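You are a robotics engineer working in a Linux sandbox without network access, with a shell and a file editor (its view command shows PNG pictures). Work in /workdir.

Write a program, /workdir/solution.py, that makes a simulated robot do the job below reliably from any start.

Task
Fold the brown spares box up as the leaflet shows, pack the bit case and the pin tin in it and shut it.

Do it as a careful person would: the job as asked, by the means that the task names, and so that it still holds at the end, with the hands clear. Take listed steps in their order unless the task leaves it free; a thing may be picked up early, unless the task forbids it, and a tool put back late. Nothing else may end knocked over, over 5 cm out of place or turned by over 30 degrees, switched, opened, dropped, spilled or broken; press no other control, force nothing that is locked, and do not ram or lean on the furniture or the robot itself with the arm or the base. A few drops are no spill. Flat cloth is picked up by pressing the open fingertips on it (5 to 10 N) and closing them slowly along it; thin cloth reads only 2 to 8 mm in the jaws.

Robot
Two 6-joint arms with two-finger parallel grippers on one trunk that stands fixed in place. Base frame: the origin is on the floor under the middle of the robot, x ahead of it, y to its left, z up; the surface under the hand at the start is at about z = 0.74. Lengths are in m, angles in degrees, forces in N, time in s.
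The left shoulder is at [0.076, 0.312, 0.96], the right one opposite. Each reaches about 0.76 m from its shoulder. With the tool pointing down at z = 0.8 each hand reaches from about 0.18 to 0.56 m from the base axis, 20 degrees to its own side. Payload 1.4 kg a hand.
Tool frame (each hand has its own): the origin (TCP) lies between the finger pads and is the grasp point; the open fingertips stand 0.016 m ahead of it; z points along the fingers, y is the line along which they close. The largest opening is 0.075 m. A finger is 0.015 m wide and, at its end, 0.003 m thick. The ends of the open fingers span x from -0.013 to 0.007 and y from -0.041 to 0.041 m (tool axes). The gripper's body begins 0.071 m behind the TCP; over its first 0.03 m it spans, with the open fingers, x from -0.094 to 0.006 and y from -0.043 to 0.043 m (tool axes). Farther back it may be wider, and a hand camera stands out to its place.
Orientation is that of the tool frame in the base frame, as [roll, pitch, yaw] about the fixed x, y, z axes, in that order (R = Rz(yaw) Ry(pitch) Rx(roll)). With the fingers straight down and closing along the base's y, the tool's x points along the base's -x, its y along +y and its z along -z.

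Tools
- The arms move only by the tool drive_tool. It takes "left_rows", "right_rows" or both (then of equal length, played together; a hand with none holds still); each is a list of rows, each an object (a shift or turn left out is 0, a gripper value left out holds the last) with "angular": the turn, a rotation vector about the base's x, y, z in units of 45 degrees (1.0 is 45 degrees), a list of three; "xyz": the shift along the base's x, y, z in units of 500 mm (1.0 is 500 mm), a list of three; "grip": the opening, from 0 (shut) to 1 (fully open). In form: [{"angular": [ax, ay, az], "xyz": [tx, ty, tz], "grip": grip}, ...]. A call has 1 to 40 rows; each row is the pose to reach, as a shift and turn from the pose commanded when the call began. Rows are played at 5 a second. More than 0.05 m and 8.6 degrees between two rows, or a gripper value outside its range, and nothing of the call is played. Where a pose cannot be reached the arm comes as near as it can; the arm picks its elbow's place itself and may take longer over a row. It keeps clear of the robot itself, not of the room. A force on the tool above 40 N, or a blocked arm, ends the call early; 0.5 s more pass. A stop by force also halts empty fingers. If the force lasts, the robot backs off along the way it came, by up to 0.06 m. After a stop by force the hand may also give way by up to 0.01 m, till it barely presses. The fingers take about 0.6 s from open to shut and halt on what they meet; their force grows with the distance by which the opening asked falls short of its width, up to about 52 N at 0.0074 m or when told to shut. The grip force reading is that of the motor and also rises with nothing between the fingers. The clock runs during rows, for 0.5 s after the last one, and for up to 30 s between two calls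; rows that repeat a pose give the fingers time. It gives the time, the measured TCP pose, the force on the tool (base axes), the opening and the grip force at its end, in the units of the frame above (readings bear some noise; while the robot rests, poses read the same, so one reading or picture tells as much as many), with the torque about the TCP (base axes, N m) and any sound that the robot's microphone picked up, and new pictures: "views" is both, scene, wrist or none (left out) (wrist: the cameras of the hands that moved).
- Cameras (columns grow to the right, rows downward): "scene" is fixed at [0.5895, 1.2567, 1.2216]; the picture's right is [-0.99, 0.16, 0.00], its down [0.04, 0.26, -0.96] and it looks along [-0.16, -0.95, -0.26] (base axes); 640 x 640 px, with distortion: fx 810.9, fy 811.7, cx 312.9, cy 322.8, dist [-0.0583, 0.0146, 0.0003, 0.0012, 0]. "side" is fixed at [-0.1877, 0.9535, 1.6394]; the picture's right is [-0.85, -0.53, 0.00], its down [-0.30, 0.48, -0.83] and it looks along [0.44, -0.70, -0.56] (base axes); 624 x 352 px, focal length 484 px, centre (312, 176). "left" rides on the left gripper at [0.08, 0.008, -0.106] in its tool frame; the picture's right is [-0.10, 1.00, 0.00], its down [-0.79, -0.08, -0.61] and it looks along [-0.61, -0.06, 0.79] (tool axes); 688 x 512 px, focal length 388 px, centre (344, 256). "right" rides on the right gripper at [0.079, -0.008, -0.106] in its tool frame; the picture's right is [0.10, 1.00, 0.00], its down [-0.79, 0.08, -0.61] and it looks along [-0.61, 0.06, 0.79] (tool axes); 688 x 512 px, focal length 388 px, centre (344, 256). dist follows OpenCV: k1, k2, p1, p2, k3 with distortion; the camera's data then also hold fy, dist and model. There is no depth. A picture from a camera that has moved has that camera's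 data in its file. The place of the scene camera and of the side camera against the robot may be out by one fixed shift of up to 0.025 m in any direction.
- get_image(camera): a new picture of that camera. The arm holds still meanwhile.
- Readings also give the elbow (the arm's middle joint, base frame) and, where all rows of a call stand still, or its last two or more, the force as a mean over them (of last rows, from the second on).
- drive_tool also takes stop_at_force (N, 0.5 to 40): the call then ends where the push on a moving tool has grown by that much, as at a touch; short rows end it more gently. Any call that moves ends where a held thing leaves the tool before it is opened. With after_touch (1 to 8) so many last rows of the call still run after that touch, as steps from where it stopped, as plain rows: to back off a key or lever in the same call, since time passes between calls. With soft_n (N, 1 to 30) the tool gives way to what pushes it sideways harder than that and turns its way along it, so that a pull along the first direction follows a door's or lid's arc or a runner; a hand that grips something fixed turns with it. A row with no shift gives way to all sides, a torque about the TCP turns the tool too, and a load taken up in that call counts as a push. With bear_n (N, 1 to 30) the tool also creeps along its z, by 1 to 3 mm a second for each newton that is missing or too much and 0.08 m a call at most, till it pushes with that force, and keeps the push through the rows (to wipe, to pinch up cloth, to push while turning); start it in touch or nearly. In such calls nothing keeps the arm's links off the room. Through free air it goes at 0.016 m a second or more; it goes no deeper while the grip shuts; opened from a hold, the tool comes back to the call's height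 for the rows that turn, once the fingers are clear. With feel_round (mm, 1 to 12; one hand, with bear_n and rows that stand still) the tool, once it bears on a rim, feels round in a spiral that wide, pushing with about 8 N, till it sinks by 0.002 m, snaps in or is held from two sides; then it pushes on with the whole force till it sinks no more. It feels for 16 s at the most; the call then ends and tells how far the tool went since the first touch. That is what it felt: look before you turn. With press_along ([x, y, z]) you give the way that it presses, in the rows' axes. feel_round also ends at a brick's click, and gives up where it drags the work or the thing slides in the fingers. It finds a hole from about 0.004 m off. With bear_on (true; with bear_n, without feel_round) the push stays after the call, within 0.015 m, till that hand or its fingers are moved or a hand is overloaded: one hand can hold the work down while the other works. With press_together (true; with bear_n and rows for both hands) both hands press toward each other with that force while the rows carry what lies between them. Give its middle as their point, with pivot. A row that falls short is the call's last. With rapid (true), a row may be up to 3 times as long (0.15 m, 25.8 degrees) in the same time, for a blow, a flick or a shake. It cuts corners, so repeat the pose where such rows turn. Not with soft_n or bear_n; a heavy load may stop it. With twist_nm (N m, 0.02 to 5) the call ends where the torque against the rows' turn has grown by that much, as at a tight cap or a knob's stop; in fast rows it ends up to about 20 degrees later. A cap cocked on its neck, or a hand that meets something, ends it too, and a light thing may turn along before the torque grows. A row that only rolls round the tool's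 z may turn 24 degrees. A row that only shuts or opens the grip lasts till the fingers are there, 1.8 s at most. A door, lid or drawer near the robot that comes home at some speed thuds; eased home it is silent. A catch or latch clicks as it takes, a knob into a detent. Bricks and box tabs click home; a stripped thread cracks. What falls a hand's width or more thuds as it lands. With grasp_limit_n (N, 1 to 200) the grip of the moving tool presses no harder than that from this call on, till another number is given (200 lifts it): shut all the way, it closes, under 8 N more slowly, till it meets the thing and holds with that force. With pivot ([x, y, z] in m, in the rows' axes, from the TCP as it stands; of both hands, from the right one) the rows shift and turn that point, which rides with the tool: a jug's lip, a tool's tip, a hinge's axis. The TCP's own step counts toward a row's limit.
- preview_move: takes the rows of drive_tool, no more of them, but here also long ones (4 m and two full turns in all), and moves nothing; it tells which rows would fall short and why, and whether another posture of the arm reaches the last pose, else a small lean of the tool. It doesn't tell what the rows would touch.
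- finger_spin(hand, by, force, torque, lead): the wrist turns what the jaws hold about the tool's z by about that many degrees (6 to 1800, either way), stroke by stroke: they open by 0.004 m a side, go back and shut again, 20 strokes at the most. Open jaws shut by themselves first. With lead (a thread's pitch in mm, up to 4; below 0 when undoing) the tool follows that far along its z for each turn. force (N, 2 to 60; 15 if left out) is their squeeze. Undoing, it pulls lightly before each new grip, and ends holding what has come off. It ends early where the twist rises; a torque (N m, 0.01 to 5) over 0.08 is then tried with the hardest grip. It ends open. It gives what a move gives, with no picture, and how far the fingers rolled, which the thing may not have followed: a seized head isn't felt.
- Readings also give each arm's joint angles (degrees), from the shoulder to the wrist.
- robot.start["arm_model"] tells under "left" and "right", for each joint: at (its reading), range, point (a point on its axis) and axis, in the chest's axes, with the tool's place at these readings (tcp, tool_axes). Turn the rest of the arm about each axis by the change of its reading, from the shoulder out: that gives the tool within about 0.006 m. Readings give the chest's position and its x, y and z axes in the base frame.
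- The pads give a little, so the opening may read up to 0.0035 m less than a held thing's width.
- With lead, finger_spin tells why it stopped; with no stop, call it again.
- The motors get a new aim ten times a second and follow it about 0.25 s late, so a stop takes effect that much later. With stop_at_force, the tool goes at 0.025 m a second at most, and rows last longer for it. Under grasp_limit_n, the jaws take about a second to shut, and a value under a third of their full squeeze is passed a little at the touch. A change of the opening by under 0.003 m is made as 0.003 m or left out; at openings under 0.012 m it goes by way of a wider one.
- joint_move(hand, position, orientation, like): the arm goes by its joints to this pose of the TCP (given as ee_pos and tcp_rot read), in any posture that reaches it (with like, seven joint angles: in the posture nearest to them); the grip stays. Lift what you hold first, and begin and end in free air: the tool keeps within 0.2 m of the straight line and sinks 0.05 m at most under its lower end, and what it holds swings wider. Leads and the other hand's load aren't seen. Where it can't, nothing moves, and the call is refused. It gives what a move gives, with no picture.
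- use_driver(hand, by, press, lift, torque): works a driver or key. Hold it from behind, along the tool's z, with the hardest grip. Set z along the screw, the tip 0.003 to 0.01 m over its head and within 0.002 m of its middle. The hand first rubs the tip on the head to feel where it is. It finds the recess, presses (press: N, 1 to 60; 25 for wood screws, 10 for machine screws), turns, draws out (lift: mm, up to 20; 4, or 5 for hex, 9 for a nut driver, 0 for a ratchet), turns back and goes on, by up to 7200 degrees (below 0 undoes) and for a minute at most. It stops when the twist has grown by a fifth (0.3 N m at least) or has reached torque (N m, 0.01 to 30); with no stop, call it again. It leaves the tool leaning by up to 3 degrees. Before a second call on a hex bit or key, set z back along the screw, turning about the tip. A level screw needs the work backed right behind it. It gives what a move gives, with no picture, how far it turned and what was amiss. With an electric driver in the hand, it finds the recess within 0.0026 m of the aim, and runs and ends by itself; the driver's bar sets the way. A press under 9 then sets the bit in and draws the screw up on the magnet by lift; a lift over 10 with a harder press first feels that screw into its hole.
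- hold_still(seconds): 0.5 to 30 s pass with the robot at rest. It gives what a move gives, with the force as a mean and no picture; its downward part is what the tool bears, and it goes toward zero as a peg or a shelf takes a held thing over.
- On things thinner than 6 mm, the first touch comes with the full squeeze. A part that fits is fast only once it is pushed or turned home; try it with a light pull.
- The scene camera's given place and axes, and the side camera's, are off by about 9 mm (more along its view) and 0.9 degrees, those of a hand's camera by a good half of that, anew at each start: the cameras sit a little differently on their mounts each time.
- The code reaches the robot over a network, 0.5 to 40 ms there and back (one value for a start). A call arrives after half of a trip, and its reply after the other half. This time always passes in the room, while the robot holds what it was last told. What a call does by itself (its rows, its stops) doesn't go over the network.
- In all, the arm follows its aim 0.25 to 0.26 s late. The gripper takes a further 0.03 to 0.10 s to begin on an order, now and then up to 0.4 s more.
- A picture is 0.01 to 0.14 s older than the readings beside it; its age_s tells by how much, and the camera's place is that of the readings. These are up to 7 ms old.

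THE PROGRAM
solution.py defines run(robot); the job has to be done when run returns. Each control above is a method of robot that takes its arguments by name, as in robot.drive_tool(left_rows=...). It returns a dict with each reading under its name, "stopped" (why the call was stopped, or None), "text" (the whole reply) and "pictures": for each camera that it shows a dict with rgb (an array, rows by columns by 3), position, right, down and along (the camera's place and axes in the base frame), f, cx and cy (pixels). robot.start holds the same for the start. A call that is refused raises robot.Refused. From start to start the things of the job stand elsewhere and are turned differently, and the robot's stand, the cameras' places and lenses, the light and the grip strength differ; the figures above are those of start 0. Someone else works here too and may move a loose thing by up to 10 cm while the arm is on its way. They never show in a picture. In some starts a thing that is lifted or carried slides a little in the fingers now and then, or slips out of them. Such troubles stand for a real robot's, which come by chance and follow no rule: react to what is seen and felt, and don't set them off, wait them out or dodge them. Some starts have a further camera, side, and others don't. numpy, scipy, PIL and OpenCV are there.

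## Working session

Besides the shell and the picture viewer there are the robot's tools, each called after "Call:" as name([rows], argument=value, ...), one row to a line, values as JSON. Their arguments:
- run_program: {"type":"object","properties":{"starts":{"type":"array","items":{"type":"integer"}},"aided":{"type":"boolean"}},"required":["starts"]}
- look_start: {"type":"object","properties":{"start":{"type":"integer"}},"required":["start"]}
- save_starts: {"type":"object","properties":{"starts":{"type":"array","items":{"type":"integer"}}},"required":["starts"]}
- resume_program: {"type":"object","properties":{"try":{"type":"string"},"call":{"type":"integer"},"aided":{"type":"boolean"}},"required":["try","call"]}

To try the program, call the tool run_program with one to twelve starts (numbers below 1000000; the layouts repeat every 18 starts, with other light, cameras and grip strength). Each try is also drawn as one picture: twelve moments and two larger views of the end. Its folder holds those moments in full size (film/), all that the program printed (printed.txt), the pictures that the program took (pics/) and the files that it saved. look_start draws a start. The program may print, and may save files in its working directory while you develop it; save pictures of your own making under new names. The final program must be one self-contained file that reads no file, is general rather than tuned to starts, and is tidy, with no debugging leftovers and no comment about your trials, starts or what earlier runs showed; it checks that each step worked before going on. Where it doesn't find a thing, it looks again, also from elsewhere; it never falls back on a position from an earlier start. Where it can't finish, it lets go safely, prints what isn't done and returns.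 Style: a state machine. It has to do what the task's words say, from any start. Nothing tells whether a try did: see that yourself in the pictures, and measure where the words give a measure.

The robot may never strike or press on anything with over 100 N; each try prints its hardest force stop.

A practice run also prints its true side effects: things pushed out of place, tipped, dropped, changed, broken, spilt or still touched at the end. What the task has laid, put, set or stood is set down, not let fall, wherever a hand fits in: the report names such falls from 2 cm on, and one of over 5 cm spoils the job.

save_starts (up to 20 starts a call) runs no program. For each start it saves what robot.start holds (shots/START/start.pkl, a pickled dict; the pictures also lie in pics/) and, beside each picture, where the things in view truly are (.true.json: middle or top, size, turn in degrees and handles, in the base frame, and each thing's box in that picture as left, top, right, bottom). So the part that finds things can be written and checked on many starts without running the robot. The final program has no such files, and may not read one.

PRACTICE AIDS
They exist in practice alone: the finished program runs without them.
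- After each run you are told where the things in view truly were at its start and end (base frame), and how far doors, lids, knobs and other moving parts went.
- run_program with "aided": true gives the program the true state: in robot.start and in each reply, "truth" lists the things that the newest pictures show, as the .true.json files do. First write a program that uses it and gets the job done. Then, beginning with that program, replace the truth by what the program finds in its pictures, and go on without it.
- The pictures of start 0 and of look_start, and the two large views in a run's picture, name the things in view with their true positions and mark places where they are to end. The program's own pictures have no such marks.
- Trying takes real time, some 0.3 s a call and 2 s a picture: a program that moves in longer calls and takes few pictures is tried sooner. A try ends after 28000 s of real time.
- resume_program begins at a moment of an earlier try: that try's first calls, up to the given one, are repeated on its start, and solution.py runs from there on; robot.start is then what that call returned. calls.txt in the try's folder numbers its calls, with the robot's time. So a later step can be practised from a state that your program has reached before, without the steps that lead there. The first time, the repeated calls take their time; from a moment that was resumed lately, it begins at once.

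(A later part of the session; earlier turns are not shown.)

```bash
cd /workdir && cat src/1_math.py src/2_arm.py src/3_box.py
```

```text
"""Fold the spares box, pack the bit case and the pin tin in it and shut it.

The hand cameras are calibrated on the flat blank and then follow a hinged model
of the box. The job is a state machine: every state has a test on what was last
seen and felt, and the first state whose test fails is the one to run.
"""
import re
from collections import Counter
from contextlib import suppress
from dataclasses import dataclass, field, replace
from functools import partial
from itertools import islice, permutations, product
from typing import Callable

import cv2
import numpy as np
from scipy.ndimage import map_coordinates
from scipy.spatial import cKDTree
from scipy.spatial.transform import Rotation

MM = 1e-3
TABLE = 0.74
SIDES = {"left": 1, "right": -1}
OTHER = {"left": "right", "right": "left"}
X, Y, Z = np.eye(3)
DOWN = np.diag([-1.0, 1.0, -1.0])


class Trouble(Exception):
    """A step did not go as planned."""


class Shortfall(Trouble):
    """A hand has not got as far as it was sent."""


# ---------------------------------------------------------------- geometry

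def unit(v):
    v = np.asarray(v, float)
    return v / np.linalg.norm(v)


def sin(degrees):
    return np.sin(np.radians(degrees))


def cos(degrees):
    return np.cos(np.radians(degrees))


def bearing(v):
    return np.degrees(np.arctan2(v[1], v[0]))


def wrap(degrees):
    return (degrees + 180) % 360 - 180


def expm(v):
    """Rotation matrix of a rotation vector."""
    return cv2.Rodrigues(np.array(v, float))[0]


def logm(r):
    return Rotation.from_matrix(r).as_rotvec()


def turn(axis, degrees):
    return expm(unit(axis) * np.radians(degrees))


def squared(m):
    u, _, v = np.linalg.svd(m)
    return u @ v


def pose(r=None, p=(0, 0, 0)):
    t = np.eye(4)
    if r is not None:
        t[:3, :3] = r
    t[:3, 3] = p
    return t


def inv(t):
    return pose(t[:3, :3].T, -t[:3, :3].T @ t[:3, 3])


def apply(t, points):
    return np.asarray(points, float) @ t[:3, :3].T + t[:3, 3]


def twist(x):
    return pose(expm(x[3:6]), x[:3])


def about(point, axis, degrees):
    """The motion that turns space about a line."""
    r = turn(axis, degrees)
    return pose(r, point - r @ point)


def blend(a, b, s):
    r = expm(s * logm(b[:3, :3] @ a[:3, :3].T)) @ a[:3, :3]
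    return pose(r, a[:3, 3] + s * (b[:3, 3] - a[:3, 3]))


def gap(a, b):
    """Distance (m) and angle (degrees) between two poses."""
    return (np.linalg.norm(a[:3, 3] - b[:3, 3]),
            np.degrees(np.linalg.norm(logm(a[:3, :3] @ b[:3, :3].T))))


def robust_fit(residuals, spread):
    """The parameters, expected within `spread` of zero, that make the residuals least; outliers count less."""
    x = np.zeros(len(spread))
    for step in range(6):
        misses = residuals(x)
        if step < 2:
            rates = np.array([(residuals(x + nudge) - misses) / 1e-5 for nudge in np.eye(len(x)) * 1e-5])
        weighted = rates / (1 + (step >= 2) * (misses / 3) ** 2)
        x = x - np.linalg.solve(weighted @ rates.T + np.diag(spread ** -2), weighted @ misses + x / spread ** 2)
    return x


def on_table(x, y, yaw=0.0):
    return pose(turn(Z, yaw), (x, y, TABLE))


def yaw_of(t):
    return bearing(t[:2, 0])


def hand(heading, lean=0.0, toward=None):
    """Tool orientation: fingers down, the camera looking along `heading`, then
    leant so that the tips point `lean` degrees to the bearing `toward`."""
    axis = np.cross(turn(Z, heading if toward is None else toward) @ X, Z)
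    return turn(axis, lean) @ turn(Z, heading) @ DOWN


# ---------------------------------------------------------------- arms

JOINTS, ELBOW = [0, 1, 3, 4, 5, 6], 2
JOINT_STIFFNESS = np.array([80.0, 80.0, 80.0, 10.0, 10.0, 10.0])  # N m / rad
JOINT_PLAY = 0.004                     # rad by which friction makes a joint trail
JOINT_SAG = np.array([0.0, 0.024, 0.03, 0.11, 0.13, 0.1])         # rad for each m of the hand's lever
HAND_WEIGHT = (-0.02, 0.0, -0.113)     # where the hand's weight acts, tool frame
WIDE = 75.0                            # the largest opening, mm
FULL_GRIP = 200                        # lifts the limit on the grip's force
TIP = np.array([-0.002, 0.0, 0.016])   # between the fingertips, tool frame
PLATFORM = (0.19, 0.855)               # the robot's deck lies behind this x and below this z


@dataclass(frozen=True)
class Way:
    """A waypoint: the true tool pose, the opening (mm), and the force (base axes)
    that the tool is to exert at `point` (tool frame)."""
    pose: np.ndarray
    opening: float = 0.0
    push: np.ndarray = field(default_factory=lambda: np.zeros(3))
    point: np.ndarray = field(default_factory=TIP.copy)

    def moved(self, motion):
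        return replace(self, pose=motion @ self.pose)

    def up(self, mm):
        return self.moved(pose(p=Z * mm * MM))

    def back(self, mm):
        return replace(self, pose=self.pose @ pose(p=-Z * mm * MM))

    def opened(self, mm):
        return replace(self, opening=mm)

    def pressing(self, newtons):
        return replace(self, push=-Z * newtons)

    def toward(self, other, s):
        return Way(blend(self.pose, other.pose, s), self.opening + s * (other.opening - self.opening),
                   self.push + s * (other.push - self.push), self.point + s * (other.point - self.point))

    def hull(self):
        """Points on the gripper's body, wrist, camera and fingers, base frame."""
        points = list(product(np.linspace(-94, 6, 7), np.linspace(-43, 43, 6), (-71, -101)))
        points += [(32 * cos(a), 32 * sin(a), z) for a in range(0, 360, 45) for z in (-120, -150, -180, -210)]
        points += product((65, 95), (-15, 15), (-121, -91))
        for back in np.linspace(0, 87, 8):
            thick = 3 + min(0.38 * back, 25)
            points += [(x, e * (self.opening / 2 + y), 16 - back) for e in (1, -1) for y in (0, thick)
                       for x in np.linspace(-8 - min(0.7 * back, 45), 5, 3)]
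        return apply(self.pose, np.array(points) * MM)


def touch(frame, spot, rot, opening=0.0, push=(0, 0, 0), at=(0, 0, 0)):
    """The waypoint that brings the point `at` (mm from between the fingertips, tool axes)
    to `spot` (mm). Spot, orientation and push are given in `frame`."""
    point = TIP + np.array(at) * MM
    return Way(frame @ pose(rot, np.array(spot) * MM - rot @ point), opening, frame[:3, :3] @ push, point)


def camera_pose(picture):
    axes = np.array([picture["right"], picture["down"], picture["along"]]).T
    return pose(squared(axes), picture["position"])


class Arm:
    """One arm: its kinematics, its calibration and what it was last told.
    `read` poses are those of the motors, `true` poses are calibrated."""

    def __init__(self, start, side):
        self.side, self.sign, self.casts = side, SIDES[side], []
        model, chest = start["arm_model"][side], np.array(start["chest position"])
        self.q0 = np.radians(np.array(model["at"])[JOINTS])
        self.limits = np.radians(np.array(model["range"])[JOINTS])
        self.points = np.array(model["point"])[JOINTS] + chest
        self.axes = np.array([unit(a) for a in np.array(model["axis"])[JOINTS]])
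        self.tool0 = pose(squared(np.array(model["tool_axes"]).T), model["tcp"] + chest)
        self.calibrate(np.zeros(18))
        self.take(start)
        self.mount = inv(self.read) @ camera_pose(start["pictures"][side])
        self.settle()

    def calibrate(self, errors):
        """Adopt the errors of the camera's mount, of the joints' zeros and of the arm's foot, six each."""
        self.mount_error, self.offsets = twist(errors[:6]), errors[6:12]
        self.foot_error = pose(p=self.points[0]) @ twist(errors[12:]) @ pose(p=-self.points[0])

    def take(self, reply):
        key = self.side + "_"
        rot = Rotation.from_euler("xyz", reply[key + "tcp_rot"], degrees=True)
        self.read = pose(rot.as_matrix(), reply[key + "ee_pos"])
        self.joints = list(reply[key + "joint angles"])
        self.q = np.radians(np.array(self.joints)[JOINTS])
        self.opening = reply[key + "grip_width"] / MM

    def settle(self):
        """Take the measured pose as the commanded one."""
        self.command, self.way, self.adrift = self.read, Way(self.tool, self.opening), False
        self.aim, self.lead = self.reach(self.way, self.q)[0], np.zeros(6)

    def chain(self, q):
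        """Tool pose, joint axes and joint points for joint angles q."""
        r, p, axes, points = np.eye(3), np.zeros(3), [], []
        for axis, point, angle in zip(self.axes, self.points, q - self.q0):
            axes.append(r @ axis)
            points.append(r @ point + p)
            step = expm(axis * angle)
            p = p + r @ (point - step @ point)
            r = r @ step
        return pose(r, p) @ self.tool0, np.array(axes), np.array(points)

    def fk(self, q):
        return self.chain(q)[0]

    def ik(self, target, q=None):
        """Joint angles for a pose and their margin to the limits (degrees; < 0: out of reach)."""
        if q is None:
            q = [-self.sign * np.radians(self.facing(target[:3, 3])), 0.6, 1.0, 1.0, 1.57, 0.0]
        q, weight = np.array(q, float), np.array([1, 1, 1, 0.2, 0.2, 0.2])
        for _ in range(25):
            t, axes, points = self.chain(q)
            error = np.r_[target[:3, 3] - t[:3, 3], logm(target[:3, :3] @ t[:3, :3].T)]
            if np.abs(error).max() < 2e-5:
                q[5] = np.radians(wrap(np.degrees(q[5])))
                read = q - self.offsets
                return q, np.degrees(min((read - self.limits[:, 0]).min(), (self.limits[:, 1] - read).min()))
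            jac = np.vstack([np.cross(axes, t[:3, 3] - points).T, axes.T]) * weight[:, None]
            step = np.linalg.solve(jac.T @ jac + 1e-6 * np.eye(6), jac.T @ (error * weight))
            q += step * min(1, 0.5 / np.abs(step).max())
        return q, -90.0

    def reach(self, way, q=None):
        """The true joint angles for a waypoint, and their margin."""
        return self.ik(inv(self.foot_error) @ way.pose, q)

    def torques(self, q, point, force):
        """The joint torques of a force (base axes) at a point of the tool."""
        t, axes, points = self.chain(q)
        return (np.cross(apply(t, point) - points, force) * axes).sum(1)

    def misreading(self, q):
        """By how much the true joint angles exceed the motors' readings."""
        return self.offsets + JOINT_SAG * self.torques(q, HAND_WEIGHT, -Z)

    def truly(self, q):
        """The true tool pose at the joint readings q."""
        return self.foot_error @ self.fk(q + self.misreading(q))

    def facing(self, point):
        """The bearing of a point from the arm's foot."""
        return bearing(point[:2] - self.points[0, :2])

    def read_joints(self, read):
        return self.ik(read, self.q)[0]

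    @property
    def tool(self):
        return self.truly(self.read_joints(self.read))

    def eye(self, q):
        """The true camera pose at the joint readings q."""
        return self.truly(q) @ self.mount @ self.mount_error

    def commands(self, ways):
        """The poses to command along these waypoints: the soft joints are led by
        their play and wound up by the torque that the push takes."""
        poses, aim, lead = [], self.aim, self.lead
        for way in ways:
            q, margin = self.reach(way, aim)
            if margin < -5:
                raise Trouble(f"the {self.side} hand cannot reach")
            lead, aim = np.clip(lead + 2 * (q - aim), -JOINT_PLAY, JOINT_PLAY), q
            wind_up = self.torques(q, way.point, way.push) / JOINT_STIFFNESS
            poses.append((self.fk(q - self.misreading(q - self.offsets) + lead + wind_up), way, aim, lead))
        return poses

    def row(self, command, opening):
        return {"xyz": list((command[:3, 3] - self.command[:3, 3]) / 0.5),
                "angular": list(np.degrees(logm(command[:3, :3] @ self.command[:3, :3].T)) / 45),
                "grip": float(np.clip(opening / WIDE, 0, 1))}


class Rig:
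    """Both arms, moved along waypoints."""

    def __init__(self, robot):
        self.robot, self.clicks = robot, 0
        self.arms = {side: Arm(robot.start, side) for side in SIDES}

    def __getitem__(self, side):
        return self.arms[side]

    def rows(self, paths, speed, spin):
        """Waypoints at 5 a second; hands pass their n-th waypoints together."""
        now, rows = {side: self[side].way for side in paths}, {side: [] for side in paths}
        for i in range(max(map(len, paths.values()))):
            then, seconds = {side: path[min(i, len(path) - 1)] for side, path in paths.items()}, 0.2
            for a, b in zip(now.values(), then.values()):
                distance, angle = gap(a.pose, b.pose)
                seconds = max(seconds, distance / speed, angle / spin, abs(a.opening - b.opening) / 125,
                              np.linalg.norm(a.push - b.push) / 12.5)
            count = int(np.ceil(seconds * 5 - 1e-6))
            for side in paths:
                rows[side] += [now[side].toward(then[side], (j + 1) / count) for j in range(count)]
            now = then
        return rows

    def play(self, paths, speed=0.1, spin=35, hold=0.2, carrying=False, **options):
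        """Move along the paths (side -> waypoints) and rest for `hold` seconds."""
        todo = self.rows(paths, speed, spin)
        todo = {side: self[side].commands(ways + ways[-1:] * round(hold * 5)) for side, ways in todo.items()}
        while count := min(40, *map(len, todo.values())):
            rows = {side + "_rows": [self[side].row(step[0], step[1].opening) for step in steps[:count]]
                    for side, steps in todo.items()}
            reply = self.call(self.robot.drive_tool, **rows, **options)
            lost = not carrying and re.search(r"row (\d+).*held thing left", reply["stopped"] or "")
            if reply["stopped"] and not lost:
                raise Trouble(reply["stopped"])
            self.note_shortfall(reply["text"])
            if lost:
                row = min(count, int(lost.group(1)))
                return self.go_on({side: [step[1] for step in steps[row - 1:]] for side, steps in todo.items()})
            for side, steps in todo.items():
                arm = self[side]
                arm.command, arm.way, arm.aim, arm.lead = steps[count - 1]
                del steps[:count]

    def go_on(self, paths):
        """Card also leaves the jaws by design. The stop that follows leaves both hands slack,
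        so they take up their pushes again and finish the move; its caller reads the opening."""
        paths = {side: paths.get(side, [arm.way]) for side, arm in self.arms.items()}
        for side, arm in self.arms.items():
            arm.settle()
            arm.way, arm.adrift = arm.way.opened(paths[side][0].opening), True
        self.play(paths, 0.2, hold=0)

    def note_shortfall(self, text):
        """Rows may fall a little short; the hand's command is then to be taken anew."""
        for side, report in re.findall(r"(left|right) hand out of reach(.*)", text):
            misses = np.array(re.findall(r"short by ([\d.]+) m and ([\d.]+)", report), float)
            if not len(misses) or (misses > (0.012, 10)).any():
                raise Shortfall(f"the {side} hand fell short")
            self[side].adrift = True

    def call(self, control, **arguments):
        try:
            reply = control(**arguments)
        except self.robot.Refused as refusal:
            raise Trouble(f"refused: {refusal}")
        for arm in self.arms.values():
            arm.take(reply)
        self.clicks += "click" in reply["text"]
        return reply

    def relax(self, *sides):
        """Command the hands to where they are, so that they don't push and their commands are known."""
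        for side in sides:
            arm = self[side]
            read, angles = arm.read, Rotation.from_matrix(arm.read[:3, :3]).as_euler("xyz", degrees=True)
            self.call(self.robot.joint_move, hand=side, position=list(read[:3, 3]), orientation=list(angles),
                      like=arm.joints)
            arm.settle()
            arm.command = read

    def reset(self, *sides):
        """Relax those of the hands whose commands are not known."""
        self.relax(*(side for side in sides if self[side].adrift))

    def view(self, side):
        arm, picture = self[side], self.robot.get_image(camera=side)["pictures"][side]
        return View(picture, arm, arm.read_joints(camera_pose(picture) @ inv(arm.mount)))


# ---------------------------------------------------------------- the box
# Box frame: u toward the lid, v to the left, z up from the table; mm on the flat blank.

CARD = 3.0
FOLD, WALL, SIDE_FOLD, LID_FOLD, WING_FOLD, FLAP_FOLD = 61.5, 43.0, 91.5, 104.5, 87.0, 218.0
EAR_FOLD, INNER_FOLD = 58.2, -111.3
ROLLED = {"front": 88, "top": 85, "inner": 95}   # the front's creases while its tabs hold, ...
SPRUNG = {"front": 52, "top": 46, "inner": 62}   # ... and once they have let go


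def mirrored(half):
    return half + [(u, -v) for u, v in half[::-1]]


def blank():
    """Panel name -> (parent, point on the crease, axis of the crease, outline); parents come first."""
    panels = {
        "base": (None, None, None, mirrored([(-FOLD, SIDE_FOLD), (FOLD, SIDE_FOLD)])),
        "front": ("base", (-FOLD, 0), Y, mirrored([(-104.6, 93.2), (-FOLD, 93.2)])),
        "top": ("front", (-104.6, 0), Y, mirrored([(INNER_FOLD, 89.0), (-104.6, 89.4)])),
        "inner": ("top", (INNER_FOLD, 0), Y, mirrored([(-152.4, 86.3), (INNER_FOLD, 89.0)])),
        "back": ("base", (FOLD, 0), -Y, mirrored([(FOLD, 91.8), (LID_FOLD, 91.8)])),
        "lid": ("back", (LID_FOLD, 0), -Y, mirrored([(LID_FOLD, 87.3), (FLAP_FOLD, 87.6)])),
        "flap": ("lid", (FLAP_FOLD, 0), -Y, mirrored([(FLAP_FOLD, 82.5), (253.1, 70.6)])),
    }
    for side, e in SIDES.items():
        for name, parent, (u0, v0), axis, outline in (
                (" tab", "inner", (-152.4, 0), Y, [(-152.4, 33), (-155.4, 35), (-155.4, 66), (-152.4, 68)]),
                (" side", "base", (0, SIDE_FOLD), e * X,
                 [(-EAR_FOLD, SIDE_FOLD), (-EAR_FOLD, 135), (EAR_FOLD, 135), (EAR_FOLD, SIDE_FOLD)]),
                (" front ear", side + " side", (-EAR_FOLD, 0), Y,
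                 [(-EAR_FOLD, 95.1), (-114, 95.1), (-114, 123), (-93.8, 133.1), (-EAR_FOLD, 133.1)]),
                (" back ear", side + " side", (EAR_FOLD, 0), -Y,
                 [(EAR_FOLD, 133), (89, 133), (108.9, 122.9), (108.9, 95), (EAR_FOLD, 95)]),
                (" wing", "lid", (0, WING_FOLD), e * X, [(110.6, 87), (112.6, 94.4), (118, 102.2), (129.4, 111.6),
                                                         (149.2, 122.3), (197.8, 122.3), (211.3, 87)])):
            panels[side + name] = (parent, (u0, e * v0), axis, [(u, e * v) for u, v in outline])
    return panels


def both_faces(points):
    return np.array([(u, v, z) for z in (0, CARD) for u, v in points]) * MM


def rim(outline, spacing=4.0):
    """Points along a panel's edges, on both its faces, and the edges' directions."""
    points, directions = [], []
    for a, b in zip(np.array(outline), np.roll(outline, -1, 0)):
        length = np.linalg.norm(b - a)
        for s in np.linspace(3, length - 3, int(length / spacing)) if length > 7 else ():
            points.append(a + (b - a) * s / length)
            directions.append(np.r_[(b - a) / length, 0])
    return both_faces(points), np.array(directions * 2)


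PANELS = blank()
CORNERS = {name: both_faces(panel[3]) for name, panel in PANELS.items()}
RIMS = {name: rim(panel[3]) for name, panel in PANELS.items()}


def lineage(name):
    """The creases between the base and a panel."""
    return [] if name == "base" else lineage(PANELS[name][0]) + [name]


def crease(name, angle):
    _, point, axis, _ = PANELS[name]
    return about(np.r_[point, CARD / 2] * MM, axis, angle)


@dataclass(frozen=True)
class Box:
    """Where the box stands and how far each crease is bent (degrees)."""
    pose: np.ndarray
    angles: dict = field(default_factory=lambda: dict.fromkeys(PANELS, 0.0))

    def __getitem__(self, name):
        return self.angles[name]

    def at(self, where):
        return replace(self, pose=where)

    def bent(self, angles):
        return replace(self, angles={**self.angles, **angles})

    def local(self, name, angles=None):
        """The motion that takes a panel from the flat blank to its place, in the box frame."""
        angles, motion = {**self.angles, **(angles or {})}, np.eye(4)
        for link in lineage(name):
            motion = motion @ crease(link, angles[link])
        return motion

    def on(self, name, point, angles=None):
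        """Where a point of the blank (mm) lies in the box frame, and its panel's inward normal."""
        motion = self.local(name, angles)
        return apply(motion, np.array(point) * MM) / MM, motion[:3, 2]

    def frames(self):
        frames = {"base": self.pose}
        for name, (parent, *_) in PANELS.items():
            if parent:
                frames[name] = frames[parent] @ crease(name, self[name]) if self[name] else frames[parent]
        return frames

    def solids(self):
        return [apply(frame, CORNERS[name]) for name, frame in self.frames().items()]

    def edges(self):
        """Points on all edges, the edges' directions and the names of their panels."""
        frames = self.frames()
        return (np.vstack([apply(frames[name], RIMS[name][0]) for name in PANELS]),
                np.vstack([RIMS[name][1] @ frames[name][:3, :3].T for name in PANELS]),
                np.concatenate([[name] * len(RIMS[name][0]) for name in PANELS]))


def spring(angle, length=186.0):
    """The torque (N m) that bends a fresh crease of this length (mm) so far."""
    return 0.0046 * length / 186 * (min(angle, 15) + 0.35 * max(0, angle - 15))
```

```bash
cd /workdir && cat src/4_see.py src/5_base.py
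```

```text
# ---------------------------------------------------------------- seeing

COARSE = 4                          # pixels to a cell of the coarse search
CELL = 0.004                        # the table map's cell (m), ...
MAP_FROM, MAP_SHAPE = np.array([0.05, -0.6]), (210, 300)   # ... its first cell and its size
TABLE_HUE = np.array([-0.13, -0.17])                       # log(red / green) and log(blue / green) in white light
ITEMS = {"bit case": (74.0, 46.0, 18.0), "pin tin": (62.0, 42.0, 18.0)}


class View:
    """A hand camera's picture, sorted by colour, with the joint readings it was taken at.
    The camera's colour cast is taken from how it shows the green table."""

    def __init__(self, picture, arm, q):
        self.arm, self.q, self.eye = arm, q, arm.eye(q)
        self.f, self.centre = picture["f"], np.array([picture["cx"], picture["cy"]])
        red, green, blue = cv2.split(cv2.GaussianBlur(picture["rgb"].astype(np.float32), (0, 0), 0.9) + 4)
        warm, cool, lit = np.log(red / green), np.log(blue / green), np.maximum(red, np.maximum(green, blue))
        greenish = (warm < 0.02) & (cool > -0.6) & (warm + cool < -0.16) & (lit > 50)
        if greenish.mean() > 0.05:
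            arm.casts.append([np.median(warm[greenish]), np.median(cool[greenish])] - TABLE_HUE)
        cast = np.median(arm.casts, 0) if arm.casts else (0, 0)
        warm, cool = warm - cast[0], cool - cast[1]
        self.warmth = green * np.expm1(warm)
        self.table = (warm < -0.04) & (cool > -0.55) & (cool < 0.08) & (lit > 35)
        self.card = (warm > 0.115) & (cool > -0.12 - 2.1 * warm) & (cool < -0.12 - 0.6 * warm) & (lit > 55)
        self.colour = {"bit case": (cool > 0.16) & (warm < -0.08) & (lit > 40),
                       "pin tin": (cool < -0.95) & (cool < -3.2 * warm) & (warm > 0.03) & (lit > 60)}
        self.glare = ~self.table & (lit > np.median(lit[greenish] if greenish.any() else lit)) | (lit > 240)
        self.votes = cv2.resize(self.card.astype(np.float32) - self.table, None, fx=1 / COARSE, fy=1 / COARSE,
                                interpolation=cv2.INTER_AREA)

    def project(self, points):
        seen = apply(inv(self.eye), points)
        return seen[..., :2] / np.maximum(seen[..., 2:], 0.02) * self.f + self.centre

    def silhouette(self, solids, scale):
        mask = np.zeros([round(n * scale) for n in self.table.shape], np.uint8)
        pixels = np.round(((self.project(np.vstack(solids)) + 0.5) * scale - 0.5) * 16).astype(np.int32)
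        for corners in np.split(pixels, np.cumsum([len(solid) for solid in solids])[:-1]):
            cv2.fillConvexPoly(mask, cv2.convexHull(corners), 1, shift=4)
        return mask

    def sample(self, image, pixels, scale=1):
        at = (pixels + 0.5) * scale - 0.5
        return map_coordinates(image.astype(np.float32), [at[..., 1], at[..., 0]], order=1)

    def mapped(self, mask, height=0.0):
        """A mask of the picture as a map of the level plane so high above the table."""
        cells = MAP_FROM + np.moveaxis(np.indices(MAP_SHAPE), 0, -1) * CELL
        return self.sample(mask, self.project(np.dstack([cells, np.full(MAP_SHAPE, TABLE + height)]))) > 0.5

    def unproject(self, pixels, height):
        rays = np.c_[(pixels - self.centre) / self.f, np.ones(len(pixels))] @ self.eye[:3, :3].T
        return self.eye[:3, 3] + rays * (TABLE + height - self.eye[2, 3]) / np.minimum(rays[:, 2:], -0.05)


def match(box, views, creases=(), step=16.0):
    """Shift the box and bend the given creases until its silhouette covers the most card
    and the least table. Gives the box and its score."""
    expected = box

    def score(trial):
        solids = trial.solids()
        covered = sum(view.votes[view.silhouette(solids, 1 / COARSE) > 0].sum() for view in views)
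        return covered - sum(min(abs(trial[name] - expected[name]), 30) for name in creases)

    best = score(box)
    while step > 1.5:
        middle = np.vstack(box.solids()).mean(0)
        trials = []
        for s in (step, -step):
            trials += [box.at(pose(p=axis * s * MM) @ box.pose) for axis in (X, Y)]
            trials += [box.at(about(middle, Z, s / 2) @ box.pose)]
            trials += [box.bent({name: np.clip(box[name] + k * s, 0, 105)}) for name in creases for k in (1, 4)]
        scores = [score(trial) for trial in trials]
        if max(scores) > best:
            box, best = trials[np.argmax(scores)], max(scores)
        else:
            step /= 2
    return box, best


def outline_errors(view, box, reach):
    """Seek the border between card and table within `reach` pixels of the box's outline.
    Gives the edge points, their panels, their normals in the picture and the borders' distances."""
    points, directions, names = box.edges()
    pixels = view.project(points)
    along = view.project(points + directions * MM) - pixels
    normals = along[:, ::-1] * (1, -1) / (np.linalg.norm(along, axis=1, keepdims=True) + 1e-9)
    mask = view.silhouette(box.solids(), 2)
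    outward = view.sample(mask, pixels - 1.2 * normals, 2) - view.sample(mask, pixels + 1.2 * normals, 2)
    keep = (np.abs(outward) > 0.7) & (pixels > 4).all(1) & (pixels < np.array(view.table.shape[::-1]) - 5).all(1)
    normals = normals * np.sign(outward)[:, None]
    points, names, pixels, normals = points[keep], names[keep], pixels[keep], normals[keep]

    steps = np.arange(-reach - 1.5, reach + 1.6, 0.5)
    profile = view.sample(view.warmth, pixels[:, None] + steps[:, None] * normals[:, None])
    drop, steps = profile[:, :-4] - profile[:, 4:], steps[2:-2]
    i = np.clip((drop * np.exp(-0.5 * (steps / reach) ** 2)).argmax(1), 1, len(steps) - 2)
    before, peak, after = (drop[np.arange(len(i)), i + k] for k in (-1, 0, 1))
    errors = steps[i] + 0.25 * np.clip((before - after) / np.minimum(before - 2 * peak + after, -1e-6), -2, 2)
    found = pixels + errors[:, None] * normals
    good = ((peak > 9) & (view.sample(view.table, found + 3 * normals) > 0.5)
            & (view.sample(view.card, found - 3 * normals) + view.sample(view.card, found - 6 * normals) > 0.5))
    return points[good], names[good], normals[good], errors[good]


def refine(box, views, creases=(), free=(0, 1, 5), reaches=(10, 6, 4, 3)):
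    """Fit the box's pose (the `free` ones of three shifts and three turns) and the given creases
    to the borders seen. Gives the box, the number of borders and the share of them that it meets."""
    expected, errors = box, np.zeros(0)
    stiffness = np.r_[np.array([1 / 0.02] * 3 + [1 / 0.1] * 3)[list(free)], [1 / 0.02] * len(creases)] ** 2
    for reach in reaches:
        frames, origin, rates, errors = box.frames(), box.pose[:3, 3], [], []
        for view in views:
            points, names, normals, error = outline_errors(view, box, reach)
            seen = apply(inv(view.eye), points)
            slope = np.c_[normals, -(normals * seen[:, :2]).sum(1) / seen[:, 2]] * view.f / seen[:, 2:]
            slope = slope @ view.eye[:3, :3].T
            columns = [np.c_[slope, np.cross(points - origin, slope)][:, free]]
            for name in creases:
                _, point, axis, _ = PANELS[name]
                lever = points - apply(frames[name], np.r_[point, CARD / 2] * MM)
                moves = np.isin(names, [panel for panel in PANELS if name in lineage(panel)])
                columns.append((moves * (np.cross(lever, slope) @ frames[name][:3, :3] @ axis))[:, None])
            rates.append(np.hstack(columns))
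            errors.append(error)
        rates, errors = np.vstack(rates), np.concatenate(errors)
        if len(errors) < 30:
            return box, len(errors), 0.0
        pull = np.r_[np.zeros(len(free)), [np.radians(expected[name] - box[name]) for name in creases]]
        change = np.zeros(len(pull))
        for _ in range(6):
            weights = 1 / (1 + ((errors - rates @ change) / (reach / 3)) ** 2)
            change = np.linalg.solve(rates.T * weights @ rates + np.diag(stiffness),
                                     rates.T @ (weights * errors) + stiffness * pull)
        errors = errors - rates @ change
        motion = np.zeros(6)
        motion[list(free)] = change[:len(free)]
        box = box.at(pose(expm(motion[3:]) @ box.pose[:3, :3], origin + motion[:3]))
        box = box.bent({name: box[name] + np.degrees(d) for name, d in zip(creases, change[len(free):])})
    return box, len(errors), np.mean(np.abs(errors) < 2.5)


def fitted(guesses, views, creases):
    """The best of the guesses, matched and refined."""
    placed = [match(guess, views)[0] for guess in guesses]
    box = max((match(guess, views, creases) for guess in guesses + placed), key=lambda found: found[1])[0]
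    return refine(box, views, creases)


def search(box, views):
    """The box's pose with nothing known of where it stands, or None if there is no card in sight."""
    seen = [(view.mapped(view.card), view.mapped(view.table)) for view in views]
    cells = sum(card.astype(int) - table for card, table in seen) > 0
    cells[round((0.68 - MAP_FROM[0]) / CELL):] = False
    cells = cv2.morphologyEx(cells.astype(np.uint8), cv2.MORPH_OPEN, np.ones((9, 9), np.uint8))
    count, _, stats, middles = cv2.connectedComponentsWithStats(cells)
    if count < 2:
        return None
    middle = MAP_FROM + middles[1 + stats[1:, cv2.CC_STAT_AREA].argmax()][::-1] * CELL
    offset = pose(p=-np.vstack(box.at(np.eye(4)).solids()).mean(0) * (1, 1, 0))
    return max((match(box.at(on_table(*middle, yaw) @ offset), views, step=32) for yaw in range(0, 360, 45)),
               key=lambda found: found[1])[0]


def patches(colour, glare):
    """The outlines (pixels) of a colour's patches, each without and with the glare that adjoins it."""
    for mask in (colour, colour | glare):
        mask = cv2.morphologyEx(mask.astype(np.uint8), cv2.MORPH_OPEN, np.ones((2, 2), np.uint8))
        labels = cv2.connectedComponents(cv2.dilate(mask, np.ones((9, 9), np.uint8)))[1] * mask
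        for label in 1 + np.flatnonzero(np.bincount(labels[colour])[1:] >= 150):
            yield cv2.convexHull(np.argwhere(labels == label)[:, ::-1].astype(np.float32))[:, 0]


def find_item(name, view):
    """The pose of an item lying on the table (x along its length) and how far its
    outline is from the item's size (mm), or None."""
    length, width, height = ITEMS[name]
    found = []
    for pixels in patches(view.colour[name], view.glare):
        top, waist = ((view.unproject(pixels, h * MM)[:, :2] / MM).astype(np.float32) for h in (height, height / 2))
        area, overlap = cv2.intersectConvexConvex(top, waist)
        if area > 0.3 * length * width:
            middle, size, yaw = cv2.minAreaRect(overlap)
            misfit = abs(max(size) - length) + abs(min(size) - width)
            found.append((on_table(*np.array(middle) * MM, yaw + 90 * (size[0] < size[1])), misfit))
    return min(found, key=lambda item: item[1], default=None)


def item_solid(name, where):
    length, width, height = ITEMS[name]
    return apply(where, np.array(list(product((-length / 2, length / 2), (-width / 2, width / 2), (0, height)))) * MM)


def footprint(solids):
    """The table map's cells under the solids."""
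    cells = np.zeros(MAP_SHAPE, np.uint8)
    for solid in solids:
        corners = np.round((solid[:, 1::-1] - MAP_FROM[::-1]) / CELL).astype(np.int32)
        cv2.fillConvexPoly(cells, cv2.convexHull(corners), 1)
    return cells > 0


def distance_to(cells):
    """Each cell's distance to the given ones (m); negative among them."""
    outside, inside = (cv2.distanceTransform(mask.astype(np.uint8), cv2.DIST_L2, 5) for mask in (~cells, cells))
    return np.clip(outside - inside, -1e3, 1e3) * CELL


def look_up(table_map, points):
    return map_coordinates(table_map, ((points[:, :2] - MAP_FROM) / CELL).T, order=1, mode="nearest")


# ---------------------------------------------------------------- keeping track

HEAD_ROOM = 1.01   # nothing on the table is higher than this
ARM_ERRORS = np.repeat((0.005, 0.007, 0.01, 0.035, 0.006, 0.005), 3)   # their usual sizes, as in Arm.calibrate


def parked(side):
    return Way(pose(hand(0, 28), (0.24, SIDES[side] * 0.32, 1.05)), WIDE)


def viewpoint(target, heading, out, height, roll=0.0):
    """The hand's waypoint for a picture of `target` from `out` short of it and `height` above it."""
    rot = hand(heading, bearing((height, out)) - 26) @ turn(Z, roll)
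    eye = np.r_[target[:2], TABLE + height] - turn(Z, heading) @ X * out
    return Way(pose(rot, eye - rot @ (0.08, 0, -0.106)), WIDE)


def between(ways, spacing=0.025):
    """The waypoints with others put in between them."""
    dense = ways[:1]
    for a, b in zip(ways, ways[1:]):
        distance, angle = gap(a.pose, b.pose)
        count = int(max(distance / spacing, angle / 15)) + 1
        dense += [a.toward(b, (i + 1) / count) for i in range(count)]
    return dense


class Bench:
    """The robot at its table: what it knows of the room, the box and the items, and how it finds out."""

    def __init__(self, robot):
        self.rig, self.box, self.items = Rig(robot), None, {}
        self.play = self.rig.play
        x, y = MAP_FROM[:, None, None] + np.indices(MAP_SHAPE) * CELL
        self.room = distance_to((x > 0.65) | (x > 0.29) & (y < -0.19))
        self.calibrated, self.rng = False, np.random.default_rng(0)

    @property
    def latched(self):
        """Whether the front's tabs have been heard to click."""
        return self.rig.clicks > 0

    def obstacles(self, but=None):
        """Points on the box and on the items, except the one named."""
        points = [self.box.edges()[0]] if self.box else [np.zeros((1, 3))]
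        for name, where in self.items.items():
            if name != but:
                grid = product(np.linspace(-0.5, 0.5, 8), np.linspace(-0.5, 0.5, 6), (0.5, 1))
                points.append(apply(where, np.array(list(grid)) * ITEMS[name] * MM))
        return cKDTree(np.vstack(points))

    def leeway(self, points):
        """How far the points keep from the deck and from the ground plan of what stands in the room (m)."""
        x, _, z = points.T
        return min(np.maximum(x - PLATFORM[0], z - PLATFORM[1]).min() + 0.008, z.min() - TABLE + 0.01,
                   np.maximum(look_up(self.room, points), z - HEAD_ROOM).min())

    def fits(self, side, ways, avoid=None, leeway=0.008):
        """Whether the hand can follow these waypoints clear of the room and of the points to avoid."""
        q = None
        for way in between(ways):
            points = way.hull()
            if self.leeway(points) < leeway or avoid is not None and avoid.query(points)[0].min() < 0.007:
                return False
            q, margin = self.rig[side].reach(way, q)
            if margin < 3 or q[ELBOW] < np.radians(20):
                return False
        return True

    def risen(self, side, mm=0):
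        """The hand's waypoint, free of any push, so much higher."""
        return self.rig[side].way.pressing(0).up(mm)

    def lift(self, *sides, by=70):
        self.play({side: [self.risen(side), self.risen(side, 10), self.risen(side, by)] for side in sides}, 0.12)

    def homeward(self, side, way, mm):
        return way.moved(pose(p=turn(Z, self.rig[side].facing(way.pose[:3, 3])) @ X * -mm * MM))

    def route(self, side, goal):
        """Waypoints to the goal through free air: straight if that is clear, else over the top."""
        def overhead(way):
            foot, facing = self.rig[side].points[0, :2], self.rig[side].facing(way.pose[:3, 3])
            spot = foot + unit(way.pose[:2, 3] - foot) * min(np.linalg.norm(way.pose[:2, 3] - foot), 0.44)
            return Way(pose(hand(facing, 25), (*spot, 1.04)), way.opening)

        now, avoid = self.risen(side), self.obstacles()
        rise = max(0, min(TABLE + 0.15, goal.pose[2, 3]) - now.pose[2, 3]) / MM
        starts = (self.homeward(side, now.up(rise), mm) for mm in (0, 30, 60))
        start = next((way for way in starts if self.rig[side].reach(way)[1] > 0), now)
        leeway = min(0.012, self.leeway(start.hull()), self.leeway(goal.hull())) - 0.004
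        for via in ([], [overhead(goal)], [overhead(start)]):
            if self.fits(side, between([start, *via, goal])[1:-1], avoid, leeway):
                return [start, *via, goal]
        return [start, overhead(start), overhead(goal), goal]

    def travel(self, ways):
        self.rig.reset(*ways)
        self.play({side: self.route(side, way) for side, way in ways.items()}, 0.2, hold=0.4)
        if any(gap(self.rig[side].tool, way.pose)[0] > 0.025 for side, way in ways.items()):
            raise Shortfall("a hand has not arrived")

    def confirm(self, side):
        """See from where this hand is that the box has not been moved."""
        distance, angle = gap(match(self.box, [self.rig.view(side)], step=32)[0].pose, self.box.pose)
        if distance > 0.018 or angle > 8:
            raise Trouble("the box is not where it was")

    def approach(self, ways):
        """Travel to waypoints over the box, and have the first hand look at it from there."""
        self.travel(ways)
        self.confirm(next(iter(ways)))

    def haul(self, tracks, newtons):
        """Press fingertips on a thing and take it along their tracks. The soft arms trail, so they are led on."""
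        paths = {side: [track[0], track[0].pressing(newtons)] for side, track in tracks.items()}
        for side, track in tracks.items():
            for a, b in zip(track, track[1:]):
                push = newtons * (0.55 * unit(b.pose[:3, 3] - a.pose[:3, 3]) - Z)
                paths[side] += [replace(a.toward(b, s), push=push) for s in (0.2, 1)]
        self.play({side: [track[0].up(12)] for side, track in tracks.items()}, 0.15)
        self.play(paths, 0.06)
        for _ in range(3):
            lags = {side: (path[-1].pose - self.rig[side].tool)[:3, 3] * (1, 1, 0) for side, path in paths.items()}
            if max(map(np.linalg.norm, lags.values())) < 0.003:
                break
            self.play({side: [replace(self.rig[side].way, push=self.rig[side].way.push + np.clip(250 * lag, -2, 2))]
                       for side, lag in lags.items()})
        self.play({side: [path[-1].pressing(newtons), path[-1].pressing(0), path[-1].pressing(0).up(15)]
                   for side, path in paths.items()}, 0.06)

    def park(self, *sides):
        self.travel({side: parked(side) for side in sides})

    def survey(self):
        """Pictures of the whole table."""
        views = []
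        for x, y in ((0.27, 0.30), (0.30, 0.13)):
            self.travel({side: Way(pose(hand(0, 8), (x, e * y, 1.04)), WIDE) for side, e in SIDES.items()})
            views += [self.rig.view(side) for side in SIDES]
        return views

    def posture(self, side, box, roll):
        """A waypoint, drawn at random, from which the hand sees the blank with its wrist rolled about so far."""
        arm, rng = self.rig[side], self.rng
        for _ in range(120):
            target = apply(box.pose, (rng.uniform(-0.02, 0.08), 0, 0))
            rot = (turn(Z, arm.facing(target)) @ turn(Y, -rng.uniform(0, 32)) @ turn(X, rng.uniform(-25, 25))
                   @ turn(Z, arm.sign * roll * rng.uniform(0.8, 1)) @ DOWN)
            eye = target - rot @ (-0.38, 0, 0.92) * rng.uniform(0.21, 0.31)
            way = Way(pose(rot, eye - rot @ (0.08, 0, -0.106)), WIDE)
            x, y, z = way.pose[:3, 3]
            if z > TABLE + 0.07 and arm.sign * y > -0.12 and x > 0.22 and self.fits(side, [way, arm.way]):
                return way

    def blank_views(self, side, box):
        """Pictures of the flat blank from postures that between them move every joint,
        each with the blank's pose as it sees it."""
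        sights = []
        for roll in (0, -40, -75, -100, -20, 35, 70, 100, 30):
            if way := self.posture(side, box, roll):
                try:
                    self.play({side: [way]}, 0.2, hold=0.4)
                except Shortfall:
                    self.rig.relax(side)
                view = self.rig.view(side)
                found, borders, share = refine(match(box, [view])[0], [view], free=range(6),
                                               reaches=(24, 14, 8, 5, 3, 3))
                if borders > 100 and share > 0.92:
                    sights.append((view, inv(view.eye) @ found.pose))
        return sights

    def calibrate(self):
        """Find the blank, and the errors of the arms that make all pictures of it agree."""
        box = search(Box(np.eye(4)), self.survey())
        if box is None:
            raise Trouble("no blank in sight")
        sights = []
        for side in ("right", "left"):
            self.park(OTHER[side])
            sights += self.blank_views(side, box)
        if min(sum(view.arm is self.rig[side] for view, _ in sights) for side in SIDES) < 5:
            raise Trouble("too few good pictures of the blank")

        def residuals(x):
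            for arm, errors in zip(self.rig.arms.values(), x[3:].reshape(2, 18)):
                arm.calibrate(errors)
            self.box, misses = box.at(box.pose @ twist((x[0], x[1], 0, 0, 0, x[2]))), []
            for view, seen in sights:
                miss = seen @ inv(self.box.pose) @ view.arm.eye(view.q)
                turned = logm(miss[:3, :3])
                misses += [(miss[:3, 3] + np.cross(turned, (0, 0, 0.15))) / 0.0005, turned / np.radians(0.15)]
            return np.concatenate(misses)

        for spare in (2, 1, 0):
            fit = robust_fit(residuals, np.r_[0.05, 0.05, 0.1, ARM_ERRORS, ARM_ERRORS])
            misfits = np.abs(residuals(fit)).reshape(-1, 6).mean(1)
            if not spare or misfits.max() < 3:
                break
            del sights[misfits.argmax()]
        agreed = misfits.mean() < 1.5
        residuals(fit * agreed)
        for arm in self.rig.arms.values():
            arm.way = replace(arm.way, pose=arm.truly(arm.read_joints(arm.command)))
        if not agreed:
            raise Trouble("the pictures of the blank disagree")
        for view, _ in sights:
            view.eye = view.arm.eye(view.q)
        self.map_room([view for view, _ in sights] + self.survey())
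        self.calibrated = True

    def map_room(self, views):
        """Note the items, and take as free only what shows bare table, the blank or an item."""
        for name in ITEMS:
            self.note_item(name, views)
        loose = self.box.solids() + [item_solid(name, where) for name, where in self.items.items()]
        free = np.any([view.mapped(view.table) for view in views], 0) | (distance_to(footprint(loose)) < 0.012)
        free[:round((0.28 - MAP_FROM[0]) / CELL)] = True
        self.room = distance_to(cv2.morphologyEx((~free).astype(np.uint8), cv2.MORPH_OPEN, np.ones((9, 9))) > 0)

    def note_item(self, name, views):
        """Note the item's pose from the picture that shows it best. Gives the misfit there (mm)."""
        found = [item for item in (find_item(name, view) for view in views) if item]
        where, misfit = min(found, key=lambda item: item[1], default=(None, np.inf))
        if misfit < 30:
            self.items[name] = where
        return misfit

    def lookouts(self, side):
        """The waypoints from which this hand can look at the box, the best first."""
        e, target = SIDES[side], apply(self.box.pose, (0.015, 0, 0))
        ways = (viewpoint(target + Y * e * aside, -e * heading, out, height) for heading, out, height, aside in
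                ((78, 0.215, 0.27, 0), (55, 0.2, 0.3, 0.04), (95, 0.2, 0.31, 0.03), (30, 0.15, 0.31, 0.07)))
        return (way for way in ways if self.fits(side, [way]))

    def look(self, expected=None, sides=SIDES):
        """Find the box again, how its lid stands, and how far the creases are bent that were to come
        to the expected angles."""
        raised_lid = {name: self.box[name] for name in ("back", "lid") if self.box["back"] > 20}
        expected, views = {**raised_lid, **(expected or {})}, []
        self.box = self.box.at(on_table(*self.box.pose[:2, 3], yaw_of(self.box.pose)))
        lookouts = {side: self.lookouts(side) for side in sides}
        for attempt in range(3):
            ways = {side: way for side in sides if (way := next(lookouts[side], None))}
            if ways:
                self.travel(ways)
                views += [self.rig.view(side) for side in ways]
            if attempt == 2 and len(sides) == 2:
                views += self.survey()
            guesses = [self.box.bent(expected), self.box] if expected else [self.box]
            if attempt:
                guesses += [found for guess in guesses if (found := search(guess, views))]
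            box, borders, share = fitted(guesses, views, expected)
            if borders > 60 * len(sides) and share > 0.7:
                self.box = box
                self.check_front(views)
                for name in ITEMS:
                    self.glimpse(name, views)
                return views
        raise Trouble("the box is not to be seen")

    def check_front(self, views):
        """Forget the tabs' clicks if the front is seen to have sprung open again."""
        if self.latched:
            upright, sprung = (match(self.box.bent(angles), views, step=4)[1] for angles in (ROLLED, SPRUNG))
            if sprung > upright + 200:
                self.box, self.rig.clicks = self.box.bent(SPRUNG), 0

    def glimpse(self, name, views):
        """Note the item's pose if one of the pictures shows all of it."""
        known = dict(self.items)
        if self.note_item(name, views) > 8:
            self.items = known
```

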